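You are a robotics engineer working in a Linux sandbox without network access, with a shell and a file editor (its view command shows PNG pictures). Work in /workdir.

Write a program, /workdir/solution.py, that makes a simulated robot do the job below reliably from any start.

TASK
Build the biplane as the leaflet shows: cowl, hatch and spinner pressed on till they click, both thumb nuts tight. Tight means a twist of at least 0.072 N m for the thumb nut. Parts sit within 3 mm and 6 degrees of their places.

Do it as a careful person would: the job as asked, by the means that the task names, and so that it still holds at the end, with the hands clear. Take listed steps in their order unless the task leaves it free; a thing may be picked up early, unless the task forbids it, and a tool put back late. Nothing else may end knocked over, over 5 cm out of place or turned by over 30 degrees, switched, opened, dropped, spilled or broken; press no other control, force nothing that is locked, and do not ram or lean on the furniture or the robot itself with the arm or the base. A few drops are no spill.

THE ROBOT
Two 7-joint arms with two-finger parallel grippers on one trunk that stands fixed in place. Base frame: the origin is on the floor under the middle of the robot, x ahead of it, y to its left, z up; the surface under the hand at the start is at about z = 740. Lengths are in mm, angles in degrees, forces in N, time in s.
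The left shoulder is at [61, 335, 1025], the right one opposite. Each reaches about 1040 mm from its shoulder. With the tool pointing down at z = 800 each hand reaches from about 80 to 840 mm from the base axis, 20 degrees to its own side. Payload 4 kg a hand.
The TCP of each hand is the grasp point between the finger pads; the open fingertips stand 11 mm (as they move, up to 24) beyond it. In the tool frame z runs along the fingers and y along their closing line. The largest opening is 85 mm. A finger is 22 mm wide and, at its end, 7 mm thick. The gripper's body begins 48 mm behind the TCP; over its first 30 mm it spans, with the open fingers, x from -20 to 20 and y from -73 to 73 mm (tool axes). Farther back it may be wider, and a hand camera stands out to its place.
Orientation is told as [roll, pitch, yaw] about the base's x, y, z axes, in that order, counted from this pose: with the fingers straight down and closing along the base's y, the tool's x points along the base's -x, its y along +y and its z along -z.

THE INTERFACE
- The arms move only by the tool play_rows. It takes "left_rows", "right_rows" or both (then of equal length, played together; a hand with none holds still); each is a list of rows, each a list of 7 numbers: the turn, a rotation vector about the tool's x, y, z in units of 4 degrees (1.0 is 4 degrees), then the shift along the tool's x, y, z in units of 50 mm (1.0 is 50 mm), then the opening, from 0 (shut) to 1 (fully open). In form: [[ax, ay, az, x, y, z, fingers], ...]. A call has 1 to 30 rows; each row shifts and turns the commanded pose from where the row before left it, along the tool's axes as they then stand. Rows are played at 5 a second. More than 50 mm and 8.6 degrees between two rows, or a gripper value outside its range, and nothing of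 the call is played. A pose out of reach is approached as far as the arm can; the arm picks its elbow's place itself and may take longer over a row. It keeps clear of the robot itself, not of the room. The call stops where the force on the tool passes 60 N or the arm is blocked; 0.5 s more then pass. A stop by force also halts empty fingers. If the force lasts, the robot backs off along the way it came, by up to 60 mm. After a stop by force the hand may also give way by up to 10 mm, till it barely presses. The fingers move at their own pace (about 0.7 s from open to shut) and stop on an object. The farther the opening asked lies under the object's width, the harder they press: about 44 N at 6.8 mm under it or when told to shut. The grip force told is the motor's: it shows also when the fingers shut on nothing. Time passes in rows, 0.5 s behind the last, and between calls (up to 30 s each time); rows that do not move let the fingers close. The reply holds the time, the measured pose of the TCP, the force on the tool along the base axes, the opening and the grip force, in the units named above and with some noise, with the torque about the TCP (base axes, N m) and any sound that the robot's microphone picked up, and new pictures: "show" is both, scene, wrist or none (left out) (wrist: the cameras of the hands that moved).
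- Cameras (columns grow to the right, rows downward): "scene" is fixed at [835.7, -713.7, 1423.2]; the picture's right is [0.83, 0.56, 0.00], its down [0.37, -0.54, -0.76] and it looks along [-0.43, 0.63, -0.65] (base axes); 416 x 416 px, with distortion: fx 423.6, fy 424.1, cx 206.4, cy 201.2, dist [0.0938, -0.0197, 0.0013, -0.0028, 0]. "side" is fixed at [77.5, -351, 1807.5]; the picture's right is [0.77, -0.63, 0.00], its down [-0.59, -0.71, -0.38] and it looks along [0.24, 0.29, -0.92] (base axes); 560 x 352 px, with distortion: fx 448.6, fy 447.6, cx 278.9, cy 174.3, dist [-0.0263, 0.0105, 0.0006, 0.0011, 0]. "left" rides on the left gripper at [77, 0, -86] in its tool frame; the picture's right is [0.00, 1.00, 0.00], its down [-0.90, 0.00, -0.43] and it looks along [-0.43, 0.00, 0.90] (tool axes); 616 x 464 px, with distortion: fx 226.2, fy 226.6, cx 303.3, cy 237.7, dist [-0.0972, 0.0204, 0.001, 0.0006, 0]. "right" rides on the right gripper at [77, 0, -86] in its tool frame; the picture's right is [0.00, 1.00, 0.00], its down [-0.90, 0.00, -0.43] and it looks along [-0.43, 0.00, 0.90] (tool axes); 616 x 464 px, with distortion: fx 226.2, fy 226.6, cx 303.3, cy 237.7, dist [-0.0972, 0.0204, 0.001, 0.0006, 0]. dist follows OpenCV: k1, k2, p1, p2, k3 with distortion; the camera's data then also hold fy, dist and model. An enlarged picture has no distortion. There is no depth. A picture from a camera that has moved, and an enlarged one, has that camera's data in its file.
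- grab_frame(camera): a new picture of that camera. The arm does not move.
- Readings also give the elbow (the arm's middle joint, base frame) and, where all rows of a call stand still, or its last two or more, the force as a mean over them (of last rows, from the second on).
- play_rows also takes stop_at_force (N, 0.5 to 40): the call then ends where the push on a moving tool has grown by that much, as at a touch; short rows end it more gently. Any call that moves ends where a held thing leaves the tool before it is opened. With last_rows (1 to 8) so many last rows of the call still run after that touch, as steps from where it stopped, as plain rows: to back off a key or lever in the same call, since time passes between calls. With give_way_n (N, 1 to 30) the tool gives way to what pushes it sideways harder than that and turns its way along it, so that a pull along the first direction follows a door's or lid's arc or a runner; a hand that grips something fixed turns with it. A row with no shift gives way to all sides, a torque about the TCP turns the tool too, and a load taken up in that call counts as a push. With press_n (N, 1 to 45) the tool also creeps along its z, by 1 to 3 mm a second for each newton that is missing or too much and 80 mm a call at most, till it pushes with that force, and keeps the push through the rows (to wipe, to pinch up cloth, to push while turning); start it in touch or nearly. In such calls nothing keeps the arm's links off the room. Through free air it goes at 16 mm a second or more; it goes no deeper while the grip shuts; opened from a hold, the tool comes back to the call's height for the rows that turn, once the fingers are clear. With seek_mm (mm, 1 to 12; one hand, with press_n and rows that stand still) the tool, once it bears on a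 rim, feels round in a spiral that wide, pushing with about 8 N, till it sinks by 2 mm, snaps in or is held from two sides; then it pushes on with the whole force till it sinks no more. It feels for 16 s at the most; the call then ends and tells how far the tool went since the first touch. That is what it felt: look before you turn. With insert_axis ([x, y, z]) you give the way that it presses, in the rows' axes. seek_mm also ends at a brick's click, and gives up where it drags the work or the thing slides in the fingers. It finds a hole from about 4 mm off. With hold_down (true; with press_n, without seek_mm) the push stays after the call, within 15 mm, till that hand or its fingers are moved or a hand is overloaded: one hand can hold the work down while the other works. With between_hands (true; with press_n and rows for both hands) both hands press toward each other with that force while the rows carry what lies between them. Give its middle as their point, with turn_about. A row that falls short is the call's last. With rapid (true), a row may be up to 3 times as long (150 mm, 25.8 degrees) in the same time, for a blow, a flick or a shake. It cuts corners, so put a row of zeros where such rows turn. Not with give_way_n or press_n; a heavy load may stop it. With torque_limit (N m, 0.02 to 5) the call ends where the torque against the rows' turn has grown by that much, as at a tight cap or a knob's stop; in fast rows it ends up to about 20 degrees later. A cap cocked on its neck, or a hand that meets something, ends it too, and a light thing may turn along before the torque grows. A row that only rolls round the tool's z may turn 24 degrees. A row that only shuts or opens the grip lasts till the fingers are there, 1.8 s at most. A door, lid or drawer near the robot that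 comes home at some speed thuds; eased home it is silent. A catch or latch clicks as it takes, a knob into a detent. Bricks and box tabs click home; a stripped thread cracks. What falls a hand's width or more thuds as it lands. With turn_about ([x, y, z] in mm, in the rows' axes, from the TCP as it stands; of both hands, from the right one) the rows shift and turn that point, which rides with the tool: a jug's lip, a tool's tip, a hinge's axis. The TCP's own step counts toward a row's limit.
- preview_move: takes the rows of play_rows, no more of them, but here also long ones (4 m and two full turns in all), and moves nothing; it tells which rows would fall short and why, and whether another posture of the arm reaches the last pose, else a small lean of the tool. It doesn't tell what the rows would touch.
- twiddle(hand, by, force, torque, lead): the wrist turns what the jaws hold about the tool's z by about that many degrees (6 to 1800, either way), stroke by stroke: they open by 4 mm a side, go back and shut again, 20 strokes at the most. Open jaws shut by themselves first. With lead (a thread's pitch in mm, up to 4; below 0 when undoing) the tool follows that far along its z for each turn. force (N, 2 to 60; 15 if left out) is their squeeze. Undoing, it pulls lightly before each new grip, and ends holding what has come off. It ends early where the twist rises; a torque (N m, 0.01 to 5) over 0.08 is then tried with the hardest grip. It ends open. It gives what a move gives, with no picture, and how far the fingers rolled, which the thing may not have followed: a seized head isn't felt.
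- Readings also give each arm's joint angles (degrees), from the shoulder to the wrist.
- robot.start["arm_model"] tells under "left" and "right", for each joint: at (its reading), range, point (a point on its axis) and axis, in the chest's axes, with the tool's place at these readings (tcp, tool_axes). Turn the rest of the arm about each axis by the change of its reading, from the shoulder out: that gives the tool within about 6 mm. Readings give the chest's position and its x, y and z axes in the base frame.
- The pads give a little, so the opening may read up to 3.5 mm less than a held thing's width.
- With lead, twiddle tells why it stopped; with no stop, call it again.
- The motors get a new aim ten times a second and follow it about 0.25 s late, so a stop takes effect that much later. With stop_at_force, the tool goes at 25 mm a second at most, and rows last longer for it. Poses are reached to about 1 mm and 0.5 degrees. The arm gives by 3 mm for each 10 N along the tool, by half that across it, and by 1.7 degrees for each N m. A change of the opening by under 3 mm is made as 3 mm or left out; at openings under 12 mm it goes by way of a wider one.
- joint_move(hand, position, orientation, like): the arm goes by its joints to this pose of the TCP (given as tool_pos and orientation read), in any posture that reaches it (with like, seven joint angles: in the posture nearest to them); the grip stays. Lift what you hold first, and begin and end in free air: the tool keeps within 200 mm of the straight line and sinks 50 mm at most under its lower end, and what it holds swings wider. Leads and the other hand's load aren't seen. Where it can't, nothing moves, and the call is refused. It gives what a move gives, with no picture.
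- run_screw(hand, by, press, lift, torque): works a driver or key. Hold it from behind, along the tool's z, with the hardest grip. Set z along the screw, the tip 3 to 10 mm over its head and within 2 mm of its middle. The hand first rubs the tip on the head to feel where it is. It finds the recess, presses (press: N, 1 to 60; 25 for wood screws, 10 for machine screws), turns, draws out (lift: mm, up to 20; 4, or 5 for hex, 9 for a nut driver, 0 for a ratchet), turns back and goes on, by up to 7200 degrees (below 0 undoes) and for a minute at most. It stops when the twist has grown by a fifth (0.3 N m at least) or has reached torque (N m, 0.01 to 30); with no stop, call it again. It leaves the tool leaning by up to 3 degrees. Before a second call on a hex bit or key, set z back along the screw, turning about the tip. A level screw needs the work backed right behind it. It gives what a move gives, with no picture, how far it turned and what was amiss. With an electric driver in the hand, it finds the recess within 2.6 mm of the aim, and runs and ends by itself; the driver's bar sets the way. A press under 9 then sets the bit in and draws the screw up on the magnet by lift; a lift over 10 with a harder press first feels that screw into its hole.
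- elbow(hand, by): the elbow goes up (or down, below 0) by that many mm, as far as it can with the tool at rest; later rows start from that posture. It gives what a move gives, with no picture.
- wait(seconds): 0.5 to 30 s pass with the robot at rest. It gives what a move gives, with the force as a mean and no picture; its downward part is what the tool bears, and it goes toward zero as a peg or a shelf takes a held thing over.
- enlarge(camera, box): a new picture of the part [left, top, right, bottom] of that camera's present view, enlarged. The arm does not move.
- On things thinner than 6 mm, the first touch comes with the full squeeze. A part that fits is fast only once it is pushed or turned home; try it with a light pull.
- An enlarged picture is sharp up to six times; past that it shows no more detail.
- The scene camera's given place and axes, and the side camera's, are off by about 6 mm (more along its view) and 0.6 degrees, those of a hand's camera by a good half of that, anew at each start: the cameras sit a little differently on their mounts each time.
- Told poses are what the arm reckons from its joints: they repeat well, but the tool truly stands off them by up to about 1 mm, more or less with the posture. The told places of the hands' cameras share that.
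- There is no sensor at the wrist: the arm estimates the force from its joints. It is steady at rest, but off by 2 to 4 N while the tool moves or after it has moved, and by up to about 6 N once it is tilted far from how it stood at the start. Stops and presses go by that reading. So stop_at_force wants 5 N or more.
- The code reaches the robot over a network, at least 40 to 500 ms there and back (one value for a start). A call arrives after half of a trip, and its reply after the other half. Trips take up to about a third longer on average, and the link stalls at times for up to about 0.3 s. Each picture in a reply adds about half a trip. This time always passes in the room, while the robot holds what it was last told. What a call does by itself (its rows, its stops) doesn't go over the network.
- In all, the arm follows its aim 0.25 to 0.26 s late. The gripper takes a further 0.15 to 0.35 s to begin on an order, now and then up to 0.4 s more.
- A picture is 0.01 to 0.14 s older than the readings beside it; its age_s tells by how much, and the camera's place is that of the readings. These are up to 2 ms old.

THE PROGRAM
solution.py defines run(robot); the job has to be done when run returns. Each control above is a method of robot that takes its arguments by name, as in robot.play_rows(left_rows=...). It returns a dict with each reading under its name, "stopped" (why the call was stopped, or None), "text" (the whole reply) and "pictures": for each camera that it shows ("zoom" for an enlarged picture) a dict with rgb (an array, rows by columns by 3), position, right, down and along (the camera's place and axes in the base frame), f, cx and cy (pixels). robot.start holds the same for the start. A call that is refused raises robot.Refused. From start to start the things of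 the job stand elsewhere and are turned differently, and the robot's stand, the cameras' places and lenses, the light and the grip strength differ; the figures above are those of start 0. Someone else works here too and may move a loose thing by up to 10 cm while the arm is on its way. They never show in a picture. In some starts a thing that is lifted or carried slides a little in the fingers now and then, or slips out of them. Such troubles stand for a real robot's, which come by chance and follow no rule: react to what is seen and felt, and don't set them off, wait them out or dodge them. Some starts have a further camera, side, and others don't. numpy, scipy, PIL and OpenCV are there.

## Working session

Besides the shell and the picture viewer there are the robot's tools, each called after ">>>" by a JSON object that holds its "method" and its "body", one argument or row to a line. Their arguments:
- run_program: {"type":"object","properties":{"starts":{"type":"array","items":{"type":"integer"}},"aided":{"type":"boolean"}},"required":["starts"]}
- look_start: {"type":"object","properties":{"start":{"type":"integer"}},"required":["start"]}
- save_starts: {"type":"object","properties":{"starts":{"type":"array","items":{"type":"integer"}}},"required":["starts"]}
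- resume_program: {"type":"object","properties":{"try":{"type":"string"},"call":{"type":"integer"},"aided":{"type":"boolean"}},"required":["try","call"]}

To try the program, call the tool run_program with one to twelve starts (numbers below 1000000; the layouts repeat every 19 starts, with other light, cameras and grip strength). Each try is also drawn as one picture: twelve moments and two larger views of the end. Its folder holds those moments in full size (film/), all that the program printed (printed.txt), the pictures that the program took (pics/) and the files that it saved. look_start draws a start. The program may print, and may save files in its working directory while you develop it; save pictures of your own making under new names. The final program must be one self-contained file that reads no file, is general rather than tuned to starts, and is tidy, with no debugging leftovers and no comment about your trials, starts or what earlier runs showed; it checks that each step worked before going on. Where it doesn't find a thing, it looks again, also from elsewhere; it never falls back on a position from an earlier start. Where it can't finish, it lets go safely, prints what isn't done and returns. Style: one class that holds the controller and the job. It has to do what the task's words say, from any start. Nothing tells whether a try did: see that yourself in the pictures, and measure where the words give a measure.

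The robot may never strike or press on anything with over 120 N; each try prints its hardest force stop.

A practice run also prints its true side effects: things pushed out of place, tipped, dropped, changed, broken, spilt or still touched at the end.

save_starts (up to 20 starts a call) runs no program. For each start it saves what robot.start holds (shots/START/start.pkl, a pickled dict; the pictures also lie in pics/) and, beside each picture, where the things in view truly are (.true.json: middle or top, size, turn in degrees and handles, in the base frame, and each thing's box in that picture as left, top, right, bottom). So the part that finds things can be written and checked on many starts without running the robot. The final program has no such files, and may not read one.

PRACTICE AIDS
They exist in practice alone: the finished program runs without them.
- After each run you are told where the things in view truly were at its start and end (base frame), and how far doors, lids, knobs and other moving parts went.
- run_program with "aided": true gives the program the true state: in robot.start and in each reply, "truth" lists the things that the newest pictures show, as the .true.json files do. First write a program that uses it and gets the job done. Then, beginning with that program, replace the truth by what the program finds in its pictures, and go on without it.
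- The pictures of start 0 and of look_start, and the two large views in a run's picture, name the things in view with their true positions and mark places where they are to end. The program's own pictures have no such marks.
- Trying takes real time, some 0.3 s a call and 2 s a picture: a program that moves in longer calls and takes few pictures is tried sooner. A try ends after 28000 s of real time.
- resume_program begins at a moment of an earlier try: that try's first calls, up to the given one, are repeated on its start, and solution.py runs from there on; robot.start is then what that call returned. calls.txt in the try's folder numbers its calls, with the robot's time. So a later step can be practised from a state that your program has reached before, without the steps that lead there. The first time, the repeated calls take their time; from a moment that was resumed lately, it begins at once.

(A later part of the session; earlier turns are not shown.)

View /workdir/runs/028_start0/film.png

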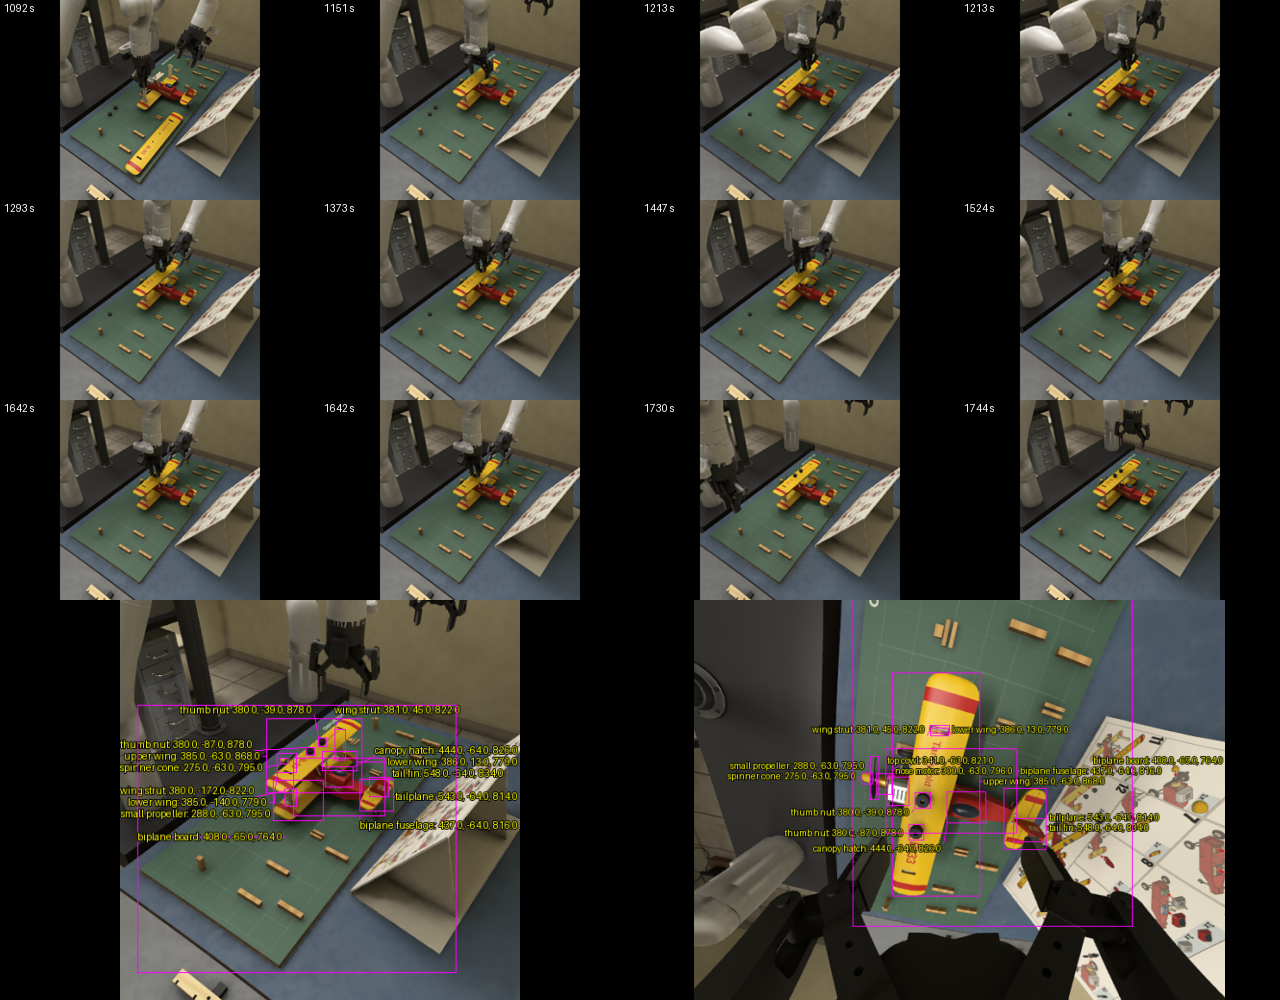

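```bash
cd /workdir; wc -l src/*.py dev/*.py; cat mk.sh; cat src/a_geom.py
```

```text
   526 src/a_geom.py
   166 src/b_motion.py
   275 src/c_vision.py
   174 src/d_search.py
   353 src/e_handle.py
   128 src/f_job.py
     4 dev/all.py
   124 dev/ba.py
    56 dev/base.py
   117 dev/debug.py
     8 dev/e1.py
    12 dev/e2.py
    37 dev/e3.py
    24 dev/e4.py
    23 dev/e5.py
    28 dev/fus.py
    14 dev/mont.py
    22 dev/off.py
    92 dev/parts.py
     4 dev/r1.py
    14 dev/r2.py
     8 dev/r3.py
    12 dev/r4.py
    32 dev/shots.py
    13 dev/t1.py
    18 dev/t2.py
     5 dev/t3.py
    10 dev/tri.py
    29 dev/tune.py
  2328 total
#!/bin/bash
cd /workdir; if [ -z "$1" ]; then cat src/*.py > solution.py; else cat src/*.py dev/debug.py $1 > solution.py; fi; python3 -m py_compile solution.py
"""Builds the biplane kit as its leaflet shows.

Every part is found by fitting a model of its edges to the hand cameras' pictures: before it is
gripped, again in the fingers, and once more after it has been let go on the plane.

Poses are 4 x 4 matrices, lengths are in mm and angles in degrees.  The board's frame has its origin
on the mat under the middle of the two wing studs, x towards the plane's tail and z up.  A part's own
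frame has the board's axes when the part sits on the plane.
"""
from collections import namedtuple
from functools import lru_cache
from itertools import islice, product, zip_longest

import cv2
import numpy as np
from scipy.linalg import null_space
from scipy.ndimage import gaussian_filter1d
from scipy.optimize import least_squares
from scipy.spatial import ConvexHull
from scipy.spatial.transform import Rotation

inv = np.linalg.inv
norm = np.linalg.norm


# ---------------------------------------------------------------------------------------- poses

def frame(x=0.0, y=0.0, z=0.0, yaw=0.0, pitch=0.0, roll=0.0):
    pose = np.eye(4)
    pose[:3, :3] = Rotation.from_euler("xyz", [roll, pitch, yaw], degrees=True).as_matrix()
    pose[:3, 3] = x, y, z
    return pose


def from_step(step):
    """The pose of a shift and a rotation vector, six numbers."""
    pose = np.eye(4)
    pose[:3, :3] = Rotation.from_rotvec(step[3:], degrees=True).as_matrix()
    pose[:3, 3] = step[:3]
    return pose


def to_step(pose):
    return np.r_[pose[:3, 3], Rotation.from_matrix(pose[:3, :3]).as_rotvec(degrees=True)]


def apply(pose, points):
    return np.asarray(points, float) @ pose[:3, :3].T + pose[:3, 3]


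def shifted(pose, shift):
    """The pose moved along the axes of the frame that it is given in."""
    return frame(*shift) @ pose


def raised(pose, height):
    return shifted(pose, (0, 0, height))


def wrap(angle):
    return (angle + 180) % 360 - 180


def heading(pose):
    """The turn of a pose about the vertical, with its lean taken out."""
    return np.degrees(np.arctan2(pose[1, 0] - pose[0, 1], pose[0, 0] + pose[1, 1]))


def angle_between(a, b):
    return np.degrees(np.arccos(np.clip(np.dot(a, b), -1, 1)))


DOWN = frame(pitch=180)     # the tool with its fingers straight down, closing along y


# --------------------------------------------------------------------------------------- shapes

# edges: sharp edges and printed lines; rounds: point clouds of curved bodies, seen by their
# outlines; bodies, solids: the corners and the face planes of convex bodies, which hide things and are
# in the hand's way; tints: its colours, before a "|" those that it is looked for by.
Shape = namedtuple("Shape", "edges rounds solids corners bodies tints")

# The logarithms of red and of blue over green, less those of the mat.
TINTS = {"mat": (0, 0), "table": (0.08, 0.32), "grey": (0.2, 0.13), "wood": (0.32, -0.12), "gold": (0.33, -0.55),
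         "yellow": (0.42, -1.15), "red": (1.05, -0.1), "green": (-0.22, -0.28), "blue": (-0.1, 0.58)}


def shape(edges=(), rounds=(), bodies=(), tints=" ".join(TINTS)):
    solids = [np.unique(ConvexHull(body).equations.round(4), axis=0) for body in bodies]
    edges = np.concatenate(edges) if len(edges) else np.zeros((0, 2, 3))
    return Shape(edges, list(rounds), solids, np.concatenate(bodies), bodies, tints)


def line(points, closed=False):
    points = np.array(points, float)
    segments = np.stack([points, np.roll(points, -1, axis=0)], axis=1)
    return segments if closed else segments[:-1]


def rect(x0, x1, y0, y1, z):
    return line([(x0, y0, z), (x1, y0, z), (x1, y1, z), (x0, y1, z)], True)


def box(x0, x1, y0, y1, z0, z1):
    return np.array(list(product((x0, x1), (y0, y1), (z0, z1))), float)


def ring(centre, radius, axis=2, count=24):
    angles = np.arange(count) * 2 * np.pi / count
    points = np.zeros((count, 3))
    points[:, [i for i in range(3) if i != axis]] = np.c_[np.cos(angles), np.sin(angles)]
    return points * radius * (1 + 3.3 / count ** 2) + centre


def circle(centre, radius, axis=2, count=24):
    return line(ring(centre, radius, axis, count), True)


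def turned(profile, axis, centre=(0, 0, 0), count=24):
    """A round body from (place along the axis, radius) pairs."""
    return np.concatenate([ring(centre + np.eye(3)[axis] * at, r, axis, count) for at, r in profile])


def prism(outline, axis, low, high):
    """The corners of an outline drawn out along an axis."""
    return np.concatenate([np.insert(np.array(outline, float), axis, at, axis=1) for at in (low, high)])


def prism_edges(outline, axis, low, high):
    near, far = np.split(prism(outline, axis, low, high), 2)
    return np.concatenate([line(near, True), line(far, True), np.stack([near, far], axis=1)])


def mirrored(points):
    """The points and their mirror images in y."""
    return np.concatenate([points, np.array(points) * (1, -1, 1)])


def both_sides(bodies):
    return bodies + [body * (1, -1, 1) for body in bodies]


def fingertip(width):
    """How far the fingertips stand beyond the TCP at this opening."""
    return 24.3 + 57.15 * (np.sqrt(1 - (width / 114.3 - 0.09) ** 2) - 0.996)


def hand_boxes(width):
    """The gripper at this opening, with its camera and wrist, in the tool's frame."""
    half, tip = width / 2, fingertip(width)
    finger = [(-11, 11, half, half + 7.5, tip - 37.5, tip),
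              (-11.5, 11.5, half + 4, half + 13.5, tip - 40, tip - 5),
              (-15, 15, max(half - 4, 0), half + 31, tip - 52, tip - 38),
              (-20, 20, 0, max(half + 32, 62), -95, min(tip - 50, -48))]
    other = [(x0, x1, -y1, -y0, z0, z1) for x0, x1, y0, y1, z0, z1 in finger]
    return finger + other + [(-56, 40, -40, 40, -170, -80), (64, 101, -24, 24, -120, -79),
                             (-48, 84, -48, 48, -260, -120)]


@lru_cache
def hand_shape(width, count=8):
    """The gripper's shape; with a count of None also that of its camera and wrist."""
    return shape(bodies=[box(*limits) for limits in hand_boxes(width)[:count]])


@lru_cache
def hand_points(width):
    """Points on the hand's surface, closest together on the fingers."""
    clouds = []
    for limits in hand_boxes(width):
        spacing = 3 if limits[5] > -10 else 8
        axes = [np.linspace(a, b, int((b - a) / spacing) + 2) for a, b in np.reshape(limits, (3, 2))]
        grid = np.stack(np.meshgrid(*axes), axis=-1).reshape(-1, 3)
        clouds.append(grid[((grid == limits[::2]) | (grid == limits[1::2])).any(axis=1)])
    return np.concatenate(clouds)


def surface_points(body):
    """A shape's corners and points along its edges."""
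    shares = np.linspace(0, 1, 12)[:, None, None]
    return np.r_[body.corners, (body.edges[:, 0] * shares + body.edges[:, 1] * (1 - shares)).reshape(-1, 3)]


def hidden(points, eye, things):
    """Which of the points cannot be seen from the eye for the (shape, pose) things."""
    result = np.zeros(len(points), bool)
    for body, pose in things:
        back = inv(pose)
        local = apply(back, points)
        rays = apply(back, eye) - local
        for planes in body.solids:
            outside = local @ planes[:, :3].T + planes[:, 3] + 0.25
            slope = rays @ planes[:, :3].T
            slope[np.abs(slope) < 1e-9] = 1e-9
            crossing = -outside / slope
            enter = np.where(slope < 0, crossing, 0).max(axis=1)
            leave = np.where(slope > 0, crossing, 1).min(axis=1)
            result |= np.maximum(enter, 0) < np.minimum(leave, 1)
    return result


def clearance(points, things, enough=25.0):
    """The least distance from the points to the (shape, pose) things; below 0 inside one."""
    least = enough
    for body, pose in things:
        local = apply(inv(pose), points)
        near = (local > body.corners.min(axis=0) - enough) & (local < body.corners.max(axis=0) + enough)
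        local = local[near.all(axis=1)]
        for planes in body.solids if len(local) else ():
            least = min(least, (local @ planes[:, :3].T + planes[:, 3]).max(axis=1).min())
    return least


# -------------------------------------------------------------------------------------- the kit

def fuselage_shape():
    deck = [(-58, 0), (-58, 15.5), (-62.7, 15.5), (-62.7, 11.8), (-65.9, 11.8), (-65.9, 18.9),
            (95.7, 18.9), (143.2, 12), (182.1, 12), (182.1, 0)]
    side = [line([(x, y, 60) for x, y in deck]),
            line([(-65.9, 18.9, 60), (-65.9, 18.9, 22), (95.7, 18.9, 22)]),
            line([(-16.9, 19, 25.5), (19.9, 19, 25.5), (19.9, 19, 32.4), (-16.9, 19, 32.4)], True)]
    top = [rect(-53.5, -24.5, -15.5, 15.5, 63), rect(-51.5, -26.5, -10.5, 10.5, 63),
           rect(40.5, 87.5, -15.5, 15.5, 63), rect(43.5, 84.5, -9.5, 9.5, 63),
           rect(-14, 14, -33, 33, 111.8), rect(154.6, 177.6, -2.5, 2.5, 60)]
    pillars = [np.r_[box(x - 2, x + 2, 12, 16, 60, 61), box(at - 2, at + 2, 24, 28, 108, 109)]
               for x, at in ((-15, -9), (24, 9))]
    bodies = [box(-65.9, 95.7, -18.9, 18.9, 22, 60), box(-14, 14, -33, 33, 108.7, 111.8),
              np.r_[box(95, 95.7, -18.9, 18.9, 22, 60), box(143, 143.2, -12, 12, 44, 60)],
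              box(143, 182.1, -12, 12, 44, 60), box(-53.5, -24.5, -15.5, 15.5, 60, 63),
              box(40.5, 87.5, -15.5, 15.5, 60, 63), box(152, 182, -8, 8, 0, 44)]
    bodies += both_sides(pillars + [box(-2.5, 2.5, 21.5, 26.5, 111, 128), box(146, 150, 6, 10, 60, 68),
                                    box(-73, -27, 39, 61, 0, 8), box(-68, -32, 44, 56, 0, 36),
                                    np.r_[box(-62, -36, 0, 19, 20, 26), box(-52, -48, 44, 45, 16, 20)]])
    return shape([mirrored(np.concatenate(side))] + top, bodies=bodies, tints="red wood grey")


def stands_shape():
    bodies = [box(-33, -14.5, 218, 252, 0, 6), box(-47, -33, 228, 242, 0, 5),
              box(-14.5, -4, 330, 340, 0, 36), box(-52, -41, -345, -335, 0, 36),
              box(143, 181, 170, 187, 0, 11)]
    bodies += both_sides([box(82, 112, 127, 143, 0, 8)])
    bodies += [box(x0, x1, y - 6, y + 6, 0, 12) for x0, x1, y in (
        (55, 111, 268), (55, 111, 342), (132, 196, 258), (132, 196, 344), (52, 116, -258),
        (52, 116, -344), (132, 196, -160), (132, 196, -320))]
    return shape(bodies=bodies, tints="wood gold grey")


def block_shape(length, width, height, tints):
    def outline(inset, z):
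        return rect(inset - length / 2, length / 2 - inset, inset - width / 2, width / 2 - inset, z)

    foot, waist, top = outline(2, 0), outline(0, 2), outline(0.2, height - 0.25)
    uprights = np.stack([outline(0.15, 2)[:, 0], top[:, 0]], axis=1)
    return shape([foot, waist, top, uprights], [], [np.r_[foot[:, 0], waist[:, 0], top[:, 0]]], tints)


def cover_shape(length, marks, tints, dome=()):
    half = [(19, 0), (19, 10.4), (17, 14.6), (13, 18)]
    outline = half + [(-y, z) for y, z in half[::-1]]
    ends = -length / 2, length / 2
    edges = prism_edges(outline, 0, *ends)
    edges = edges[~(edges[:, :, 2] == 10.4).all(axis=1)]
    return shape([edges, *marks], [], [prism(outline, 0, *ends), *dome], tints)


def hatch_shape():
    foot = ring((0, 0, 18), np.array([23.1, 11, 0]))
    dome = np.r_[foot, ring((0, 0, 24), np.array([16, 7.5, 0]), count=12), [(0, 0, 27)]]
    return cover_shape(54, [line(foot, True)], "red | grey blue", [dome])


def cowl_shape():
    return cover_shape(36, [rect(x - 0.8, x + 0.8, -8, 8, 18) for x in (-9, -3, 3, 9)], "grey")


def motor_shape():
    plate = [(-15, -16), (15, -16), (15, 16), (-15, 16)]
    can = turned([(-9, 11), (-24, 11), (-26, 10)], 0)
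    collar = turned([(-26, 5), (-29, 5)], 0)
    shaft = turned([(-29, 2), (-41, 2), (-42, 1.1)], 0, count=12)
    return shape([prism_edges(plate, 0, -4, 0), circle((-26, 0, 0), 10, 0)], [can, collar, shaft],
                 [prism(plate, 0, -4, 0), can, collar, shaft, turned([(-4, 9), (-9, 9)], 0)], "gold wood | yellow grey")


def propeller_shape():
    hub = turned([(0, 6.75), (-8, 6.75)], 0)
    chords = np.array([(3.7, 8, 3.1), (3.6, 15, 5.4), (2.3, 23, 6.5), (1.4, 31, 5.1), (0.8, 37, 3.4), (0.5, 40, 1.7)])
    blades = [np.r_[chords, chords[::-1] * (-1, 1, -1)] * (1, end, end) - (4, 0, 0) for end in (1, -1)]
    return shape([line(blade) for blade in blades], [hub],
                 [hub, *(np.r_[blade, blade + (0.3, 0, 0)] for blade in blades)], "grey")


def spinner_shape():
    cone = turned([(0, 8), (-7.5, 8), (-11.5, 7), (-15, 5), (-17.3, 2.6), (-18.3, 0.6)], 0)
    return shape([], [cone], [cone], "yellow")


def tailplane_shape():
    half = [(-6, 14), (3.2, 49.2), (5.5, 53.2), (12, 57.6), (18, 58), (27.7, 57.7), (33.4, 52.8),
            (36, 48.4)]
    outline = half + [(x, -y) for x, y in half[::-1]]
    marks = [circle((0, 8, 5), 2.5, count=12), line([(5, 36, 5), (34, 36, 5)]),
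             line([(5, 46, 5), (34, 46, 5)])]
    faces = [line(corners, True) for corners in np.split(prism(outline, 2, 0, 5), 2)]
    return shape(faces + [mirrored(np.concatenate(marks)), rect(6.6, 29.4, -2.3, 2.3, 5)],
                 [], [prism(outline, 2, 0, 5)], "yellow red | grey")


def fin_shape():
    blade = [(-15.6, 0), (-17.8, 1.2), (-18.5, 3.1), (0.8, 43.1), (8, 47.8), (17, 47.8), (24.2, 37.7),
             (25.1, 14.2), (22.4, 1.8), (20.2, 0)]
    tab = [(11, 0), (11, -9.5), (9.5, -11), (-9.5, -11), (-11, -9.5), (-11, 0)]
    return shape([prism_edges(blade + tab, 1, -2, 2)], [], [prism(blade, 1, -2, 2), prism(tab, 1, -2, 2)],
                 "red | wood grey")


AEROFOIL = [(-24, 3.4), (-22.5, 5.1), (-19, 7), (-13, 8), (8, 8), (21, 5.9), (34.1, 2.4)]


def wing_body(root, tip):
    section = np.array(AEROFOIL + [(34, 0), (-22, 0)])
    stations = [(root, 1), (tip - 17, 1), (tip - 9, 0.93), (tip - 3, 0.7), (tip, 0.3)]
    return np.concatenate([np.insert((section - (3, 3)) * size + (3, 3), 1, y, axis=1)
                           for y, size in stations])


def wing_ribs(places):
    return [line([(x, y, z) for x, z in AEROFOIL]) for y in places]


def lower_wing_shape(side):
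    flip = np.array([1, side, 1])
    body = prism(AEROFOIL + [(34, 0), (-22, 0)], 1, 0, 114)
    tongue = np.r_[box(-16.5, 19.5, -14.5, 0, 1, 7), box(-15, 18, -16.3, 0, 2.5, 5.5)]
    edges = wing_ribs((0, 99.8, 113.8)) + [
        rect(-10.2, 10.2, 86.7, 90.9, 8), line([(-16.5, 0, 7), (-16.5, -14.5, 7)]),
        line([(19.5, 0, 7), (19.5, -14.5, 7)]), line([(34.1, 0, 2.4), (34.1, 112, 2.4)]),
        line([(-24, 0, 3.4), (-24, 112, 3.4)])]
    return shape([edge * flip for edge in edges], [],
                 [body * flip, wing_body(0, 131) * flip, tongue * flip], "yellow red wood | grey")


def upper_wing_shape():
    half = wing_ribs((134.2, 148.2)) + [
        rect(-10.8, 10.8, 104.8, 111.4, 8), circle((0, 24, 8), 2.65, count=12),
        line([(34.1, 0, 2.4), (34.1, 146, 2.4)]), line([(-24, 0, 3.4), (-24, 146, 3.4)])]
    return shape([mirrored(np.concatenate(half))], [], [mirrored(wing_body(0, 165))], "yellow red | grey")


def strut_shape():
    foot, head = [(14, 3), (9, 17)], [(9, 64), (14, 78)]
    lower_tab, upper_tab = [(8.5, -7), (10, -4.8), (10, 0)], [(10, 78), (10, 83.5)]
    flange = [(-12, -6), (12, -6), (12, 6), (-12, 6)]
    edges = [line([(end * x, y, z) for x, z in half])
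             for half in (foot + head + upper_tab, lower_tab) for end in (1, -1) for y in (-2, 2)]
    edges += [prism_edges(flange, 2, 0, 3), rect(-8.5, 8.5, -0.75, 0.75, 86), rect(-8.5, 8.5, -0.75, 0.75, -7)]
    edges += [line([(x, -2, 78), (x, 2, 78)]) for x in (-14, 14)]
    flares = [prism([(end * x, z) for x, z in half for end in (1, -1)], 1, -2, 2) for half in (foot, head)]
    return shape(edges, [], [prism(flange, 2, 0, 3), box(-9, 9, -2, 2, -7, 86), *flares], "wood | grey")


def nut_shape():
    knob, boss = turned([(3, 8.7), (13, 8.7)], 2), turned([(0, 6.5), (3, 6.5)], 2)
    holes = [circle((0, 0, z), 2.6, count=12) for z in (0, 13)]
    return shape(holes + [circle((0, 0, 13), 8.5), circle((0, 0, 0), 6.5)], [knob], [knob, boss], "grey")


FUSELAGE = fuselage_shape()
STANDS = stands_shape()
TABLE_Z = -12
MAT_HEIGHT = 740.0 - TABLE_Z
# A little under the mat and the table, which the fingertips may brush.
GROUND = shape(bodies=[box(-151, 205, -410, 410, -40, -1.5), box(-900, 900, -900, 900, -60, TABLE_Z - 1.5)])
EASEL = shape(bodies=[prism([(222, TABLE_Z), (375, 275), (520, TABLE_Z)], 1, -240, 260)])

# A pair of opposite faces for the pads.  pose: their middle, with y along the closing line; width: how
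# far apart they are; face: half their size in x and z; reach: how far past it the fingertips may go.
Hold = namedtuple("Hold", "pose width face reach")
# tool: the tool's pose in the part's frame; cost: what speaks against this grip.
Grip = namedtuple("Grip", "tool width cost")


def grips_on(hold):
    """The grips on a hold from every side, with the fingers slid along it and drawn back."""
    spots = np.array(list(product(np.linspace(-1, 1, 15), (0,), np.linspace(-1, 1, 15))))
    spots *= hold.face[0], 0, hold.face[1]
    grips = []
    for flip, lean, slide, back in product((0, 180), range(0, 360, 15), (0, -5, 5, -10, 10), range(0, 16, 2)):
        tips = frame(yaw=flip, pitch=lean) @ frame(slide, 0, back - hold.reach)
        x, _, z = apply(inv(tips), spots).T
        under = (np.abs(x) <= 11) & (z >= 0) & (z <= 37)
        if under.mean() >= min(0.2, 50 / hold.face[0] / hold.face[1] / 4) and z[under].max() >= 3.5:
            grips.append(Grip(hold.pose @ tips @ DOWN @ frame(z=-fingertip(hold.width)), hold.width,
                              1.2 * abs(slide) + back))
    return grips


# stand: where the kit presents the part (None: it lies loose); seat: its place on the plane; onto: the
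# thing that takes it; way, depth: the direction in which it goes in, and how far; holds: the first is
# the best to mount it by; alike: the turns after which it is the same; aside: the step from before its
# seat to where it does not hide that; short: how far short of its seat a light push may leave it;
# beyond: how far past its seat that push aims (below 0 where the plane tips before a touch is felt);
# click: the most force to click it on, in N.
Part = namedtuple("Part", "shape stand seat onto way depth holds alike aside short beyond click",
                  defaults=((0, 0, 0), 2.2, 4, 0))
DOWNWARD, AFT = (0, 0, -1), (1, 0, 0)
PITCH, THREAD = 0.8, 4.6    # of the studs, and how far a nut is screwed down them
ONE_WAY, TWO_WAYS = [np.eye(4)], [np.eye(4), frame(yaw=180)]


def block(length, width, height, tints, seat):
    holds = [Hold(frame(z=height / 2), width, (length / 2, height / 2), height / 2 - 3),
             Hold(frame(z=height / 2, yaw=90), length, (width / 2, height / 2), height / 2 - 3),
             Hold(frame(z=height / 2, roll=90), height, (length / 2, width / 2), width / 2 - 3)]
    return Part(block_shape(length, width, height, tints), None, seat, "fuselage", DOWNWARD, 63 - seat[2, 3],
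                holds, TWO_WAYS)


def cover(body, length, seat):
    holds = [Hold(frame(z=5.5), 38, (length / 2, 5), 3), Hold(frame(z=8, yaw=90), length, (17, 8), 5)]
    return Part(body, None, seat, "fuselage", DOWNWARD, 14, holds, TWO_WAYS, short=5, click=42)


def lower_wing(side, stand):
    return Part(lower_wing_shape(side), stand, frame(0, 19 * side, 25), "fuselage", (0, -side, 0), 16.5,
                [Hold(frame(5, 68 * side, 2, -90 * side), 58, (20, 2), 6.2)], ONE_WAY, (-45, 10 * side, 45),
                short=3, beyond=9)


def strut(side):
    return Part(strut_shape(), frame(97, 135 * side, 8), frame(0, 108 * side, 33),
                "left wing" if side > 0 else "right wing", DOWNWARD, 7,
                [Hold(frame(z=55), 4, (9, 20), 13), Hold(frame(z=38, yaw=90), 18, (2, 24), 6)], TWO_WAYS,
                (40, 0, 15), beyond=-1)


def thumb_nut(side):
    return Part(nut_shape(), None, frame(0, 24 * side, 120), "upper wing", DOWNWARD, 8.5,
                [Hold(frame(z=8), 17.5, (1, 5), 4)], [frame(yaw=yaw) for yaw in range(0, 360, 30)], (30, 0, 0),
                short=THREAD + 2.2, beyond=0)


PARTS = {       # in the leaflet's order
    "battery": block(40, 18, 24, "blue | grey", frame(64, 0, 49)),
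    "receiver": block(24, 20, 20, "green | grey", frame(-39, 0, 53)),
    "hatch": cover(hatch_shape(), 54, frame(64, 0, 60)),
    "cowl": cover(cowl_shape(), 36, frame(-39, 0, 60)),
    "motor": Part(motor_shape(), frame(-20.8, 235, 16), frame(-58.3, 0, 44), "fuselage", DOWNWARD, 32,
                  [Hold(frame(-21), 22, (3, 1), 6)], ONE_WAY, (32, 0, 20)),
    "propeller": Part(propeller_shape(), frame(-14.8, 335, 30), frame(-87.3, 0, 44), "motor", AFT, 13,
                      [Hold(frame(-4), 80, (1, 2), 7)], [np.eye(4), frame(roll=180)], short=3),
    "spinner": Part(spinner_shape(), frame(-52.2, -340, 30, pitch=-3.5), frame(-95.3, 0, 44), "motor", AFT, 5,
                    [Hold(frame(-12.5), 16, (9, 1), 6)], [frame(roll=roll) for roll in range(0, 360, 30)],
                    short=3.5, click=16),
    "tailplane": Part(tailplane_shape(), frame(70.5, 305, 12), frame(148, 0, 60), "fuselage", DOWNWARD, 8,
                      [Hold(frame(15, 0, 2.5, 90), 42, (11, 2.5), 1.5)], ONE_WAY, (42, 0, 0)),
    "fin": Part(fin_shape(), frame(163.2, 178.6, 11), frame(166.3, 0, 66), "tailplane", DOWNWARD, 12,
                [Hold(frame(5, 0, 25), 4, (12, 15), 7)], ONE_WAY),
    "left wing": lower_wing(1, frame(158.7, 239.3, 12)),
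    "right wing": lower_wing(-1, frame(79, -239.2, 12)),
    "left strut": strut(1),
    "right strut": strut(-1),
    "upper wing": Part(upper_wing_shape(), frame(159, -240, 12), frame(0, 0, 112), "fuselage", DOWNWARD, 16.5,
                       [Hold(frame(5, 0, 2, 90), 58, (20, 2), 6.2)], ONE_WAY, (-62, 35, 0), short=7),
    "left nut": thumb_nut(1),
    "right nut": thumb_nut(-1),
}


def is_nut(name):
    return name.endswith("nut")


def shape_of(what):
    return PARTS[what].shape if what in PARTS else FUSELAGE


def middle_of(name):
    corners = PARTS[name].shape.corners
    return (corners.min(axis=0) + corners.max(axis=0)) / 2


def size_of(name):
    return 2 * norm(PARTS[name].shape.corners - middle_of(name), axis=1).max()


def turn_between(name, a, b):
    """The least angle between two poses of a part."""
    cosine = max(np.trace((a @ turn)[:3, :3].T @ b[:3, :3]) - 1 for turn in PARTS[name].alike) / 2
    return np.degrees(np.arccos(np.clip(cosine, -1, 1)))


@lru_cache
def postures(name):
    """The poses in which a part can rest on the plane z = 0, with its middle over the origin."""
    corners = PARTS[name].shape.corners - middle_of(name)
    faces = ConvexHull(corners).equations
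    jolts = ring((0, 0, -np.cos(0.3)), np.sin(0.3))
    normals, found = [], []
    for *normal, offset in faces[np.argsort(-faces[:, 3])]:
        pose = frame(z=-offset)
        pose[:3, :3] = Rotation.align_vectors([DOWNWARD], [normal])[0].as_matrix()
        stable = (corners @ pose[:3, :3].T @ jolts.T).max(axis=0).min() > -offset - 0.1
        if stable and all(angle_between(normal, known) > 25 for known in normals):
            normals += [turn[:3, :3] @ normal for turn in PARTS[name].alike]
            found.append(pose @ frame(*-middle_of(name)))
    return found


# rgb: the picture; camera: its told pose; lens: fx, fy, cx, cy and distortion; tool, width: its hand
# then; hands: the (shape, pose) of both hands and what they held.
View = namedtuple("View", "hand rgb camera lens tool width hands")
# score: the share of the model's edge points that the pictures show; support: how many more they show
# than not; doubt: how far off it may be sideways.
Fit = namedtuple("Fit", "pose score support doubt", defaults=(0.0, -np.inf, np.inf))
# pose, target: the part's pose before and after; gap: how much wider than it the fingers come down.
Plan = namedtuple("Plan", "grip pose target gap")
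# pose: the part's pose in the tool's frame; width: the opening at which the fingers stopped on it.
Load = namedtuple("Load", "name pose width")

HANDS = {"left": 1, "right": -1}
FULL_OPENING = 85.0
GOOD_FIT = 0.58
TOUCH = 6           # N
TIGHT = 0.14        # N m: twice what is asked, as the wrist feels it only roughly
```

```bash
cd /workdir; cat src/b_motion.py
```

```text
class BiplaneBuilder:
    """The controller and the job.  A step that goes wrong raises a RuntimeError, and is tried anew."""

    def __init__(self, robot):
        self.robot = robot
        self.reading = robot.start
        self.aim = {hand: self.tool(hand) for hand in HANDS}
        self.opening = {hand: FULL_OPENING for hand in HANDS}
        self.wide = {hand: robot.start["pictures"][hand] for hand in HANDS}
        self.told_mount = {hand: inv(self.tool(hand)) @ self.camera_pose(self.wide[hand]) for hand in HANDS}
        self.mount_error = {hand: np.eye(4) for hand in HANDS}
        self.board = None       # the board's pose
        self.plane = None       # the same for the fuselage, which has some play on the board
        self.poses = {}         # where the parts that are not in a hand were last seen
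        self.held = {}          # hand: Load
        self.mounted = []
        self.clicked = False

    @staticmethod
    def require(condition, complaint):
        if not condition:
            raise RuntimeError(complaint)

    @staticmethod
    def other(hand):
        return "right" if hand == "left" else "left"

    # ------------------------------------------------------------------------------- moving

    def tool(self, hand):
        roll, pitch, yaw = self.reading[hand + "_orientation"]
        return frame(*self.reading[hand + "_tool_pos"], yaw, pitch, roll) @ DOWN

    def width(self, hand):
        return self.reading[hand + "_grip_width"]

    def force(self, hand):
        return np.array(self.reading[hand + "_ft_force"])

    def wait(self, seconds=0.5):
        self.reading = self.robot.wait(seconds=seconds)

    def rows(self, hand, start, goal, step=40.0, turn=8.0, spin=None):
        """Rows along a straight line, turning by spin about the vertical (the short way if None)."""
        if spin is None:
            spin = wrap(heading(goal @ DOWN) - heading(start @ DOWN))
        lean = to_step(inv(frame(yaw=spin) @ start) @ goal)[3:]
        shift = goal[:3, 3] - start[:3, 3]
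        count = int(max(1, np.ceil(norm(shift) / step), np.ceil((abs(spin) + norm(lean)) / turn)))
        rows, before = [], start
        for share in np.arange(1, count + 1) / count:
            pose = frame(yaw=spin * share) @ start @ from_step(np.r_[0, 0, 0, lean * share])
            pose[:3, 3] = start[:3, 3] + shift * share
            change = to_step(inv(before) @ pose)
            rows.append([*(change[3:] / 4).tolist(), *(change[:3] / 50).tolist(),
                         self.opening[hand] / FULL_OPENING])
            before = pose
        return rows

    def play(self, hand, rows, goal, **options):
        """Plays rows that end at goal; False if the hand was stopped or fell short."""
        for first in range(0, len(rows), 30):
            self.reading = self.robot.play_rows(**{hand + "_rows": rows[first:first + 30]}, **options)
            self.clicked |= "snap" in (self.reading.get("heard") or "")
            if self.reading["stopped"]:
                break
        miss = to_step(inv(goal) @ self.tool(hand))
        arrived = not self.reading["stopped"] and norm(miss[:3]) < 20 and norm(miss[3:]) < 5
        if not arrived:
            self.wait()
        self.aim[hand] = goal if arrived else self.tool(hand)
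        if hand in self.held and self.width(hand) < self.held[hand].width / 2:
            raise RuntimeError(f"the {self.held.pop(hand).name} slipped out of the fingers")
        return arrived

    def move(self, hand, goal, step=40.0, **options):
        start = self.aim[hand]
        if self.play(hand, self.rows(hand, start, goal, step), goal, **options):
            return True
        way = goal[:3, 3] - start[:3, 3]
        if "stop_at_force" in options and norm(way) > 1:
            share = (self.tool(hand)[:3, 3] - start[:3, 3]) @ way / (way @ way)
            self.aim[hand] = shifted(start, way * share)
        return False

    def rest(self, hand):
        """Lets a hand in free air come to rest, and learns from what it misses its aim by."""
        self.wait()
        miss = to_step(inv(self.aim[hand]) @ self.tool(hand))
        near = norm(miss[:3]) < 1.3 and norm(miss[3:]) < 0.6
        self.aim[hand] = self.aim[hand] @ from_step(miss * (0.5 if near else 1))

    def set_fingers(self, hand, width):
        self.opening[hand] = float(np.clip(width, 0, FULL_OPENING))
        self.play(hand, self.rows(hand, self.aim[hand], self.aim[hand]) * 3, self.aim[hand])

    def reaches(self, hand, legs):
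        """Whether the arm can follow these (pose, spin) legs from where it is."""
        rows, start = [], self.aim[hand]
        for goal, spin in legs:
            rows += self.rows(hand, start, goal, 1000, 45, spin)
            start = goal
        try:
            return "fall short" not in self.robot.preview_move(**{hand + "_rows": rows})["text"]
        except self.robot.Refused:
            return False

    def bearing(self, hand, pose):
        """The direction of a pose from the foot of this hand's arm."""
        foot = self.robot.start["arm_model"][hand]["point"][0]
        return np.degrees(np.arctan2(pose[1, 3] - foot[1], pose[0, 3] - foot[0]))

    def spins(self, hand, start, goal, roll):
        """The turns about the vertical that lead to goal, each with the last joint's expected angle."""
        short = wrap(heading(goal @ DOWN) - heading(start @ DOWN))
        swing = wrap(self.bearing(hand, goal) - self.bearing(hand, start))
        options = [(spin, roll + HANDS[hand] * (swing - spin)) for spin in (short, short - 360, short + 360)]
        options.sort(key=lambda option: max(abs(option[1]), 150) + abs(option[0]) / 12)
        return [option for option in options if abs(option[1]) < 250]

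    def safe_height(self, hand):
        """The TCP's height at which the hand and its load pass over everything on the board."""
        below = 25.0
        if hand in self.held:
            name, pose, _ = self.held[hand]
            below = max(below, apply(pose, PARTS[name].shape.corners)[:, 2].max())
        return self.board[2, 3] + 128 + 22 + below

    def routes(self, hand, start, goal, roll):
        """The ways up, across and down to goal: their legs, and the last joint's expected angle."""
        height = self.safe_height(hand)
        above_start = raised(start, max(0, height - start[2, 3]))
        above_goal = raised(goal, max(0, height - goal[2, 3]))
        return [([(above_start, None), (above_goal, spin), (goal, None)], end)
                for spin, end in self.spins(hand, start, goal, roll)]

    def route(self, hand, goal, then=(), later=None):
        """Legs to goal, from where the poses in then and, by another route, later can be reached too."""
        for legs, roll in self.routes(hand, self.aim[hand], goal, self.reading[hand + "_joint angles"][6]):
            near = legs + [(pose, None) for pose in then]
            if self.reaches(hand, near) and (later is None or any(
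                    self.reaches(hand, near + more) for more, _ in self.routes(hand, near[-1][0], later, roll))):
                return legs
        return None

    def follow(self, hand, legs):
        rows, start = [], self.aim[hand]
        for goal, spin in legs:
            if spin or not np.allclose(start, goal):
                rows += self.rows(hand, start, goal, spin=spin)
            start = goal
        return self.play(hand, rows, start) if rows else True

    def travel(self, hand, goal, then=()):
        legs = self.route(hand, goal, then)
        return legs is not None and self.follow(hand, legs)

    def park(self, hand):
        """Takes a hand out of the other's way, with its camera facing the board's middle."""
        side, height = HANDS[hand], self.board[2, 3] + 280
        place = frame(440, self.board[1, 3] / 2 + side * 440, height)
        if norm((self.aim[hand] - place)[:3, 3]) < 20:
            return True
        return any(self.travel(hand, place @ frame(yaw=yaw) @ DOWN)
                   for yaw in (-side * 90, heading(self.aim[hand] @ DOWN), 180))
```

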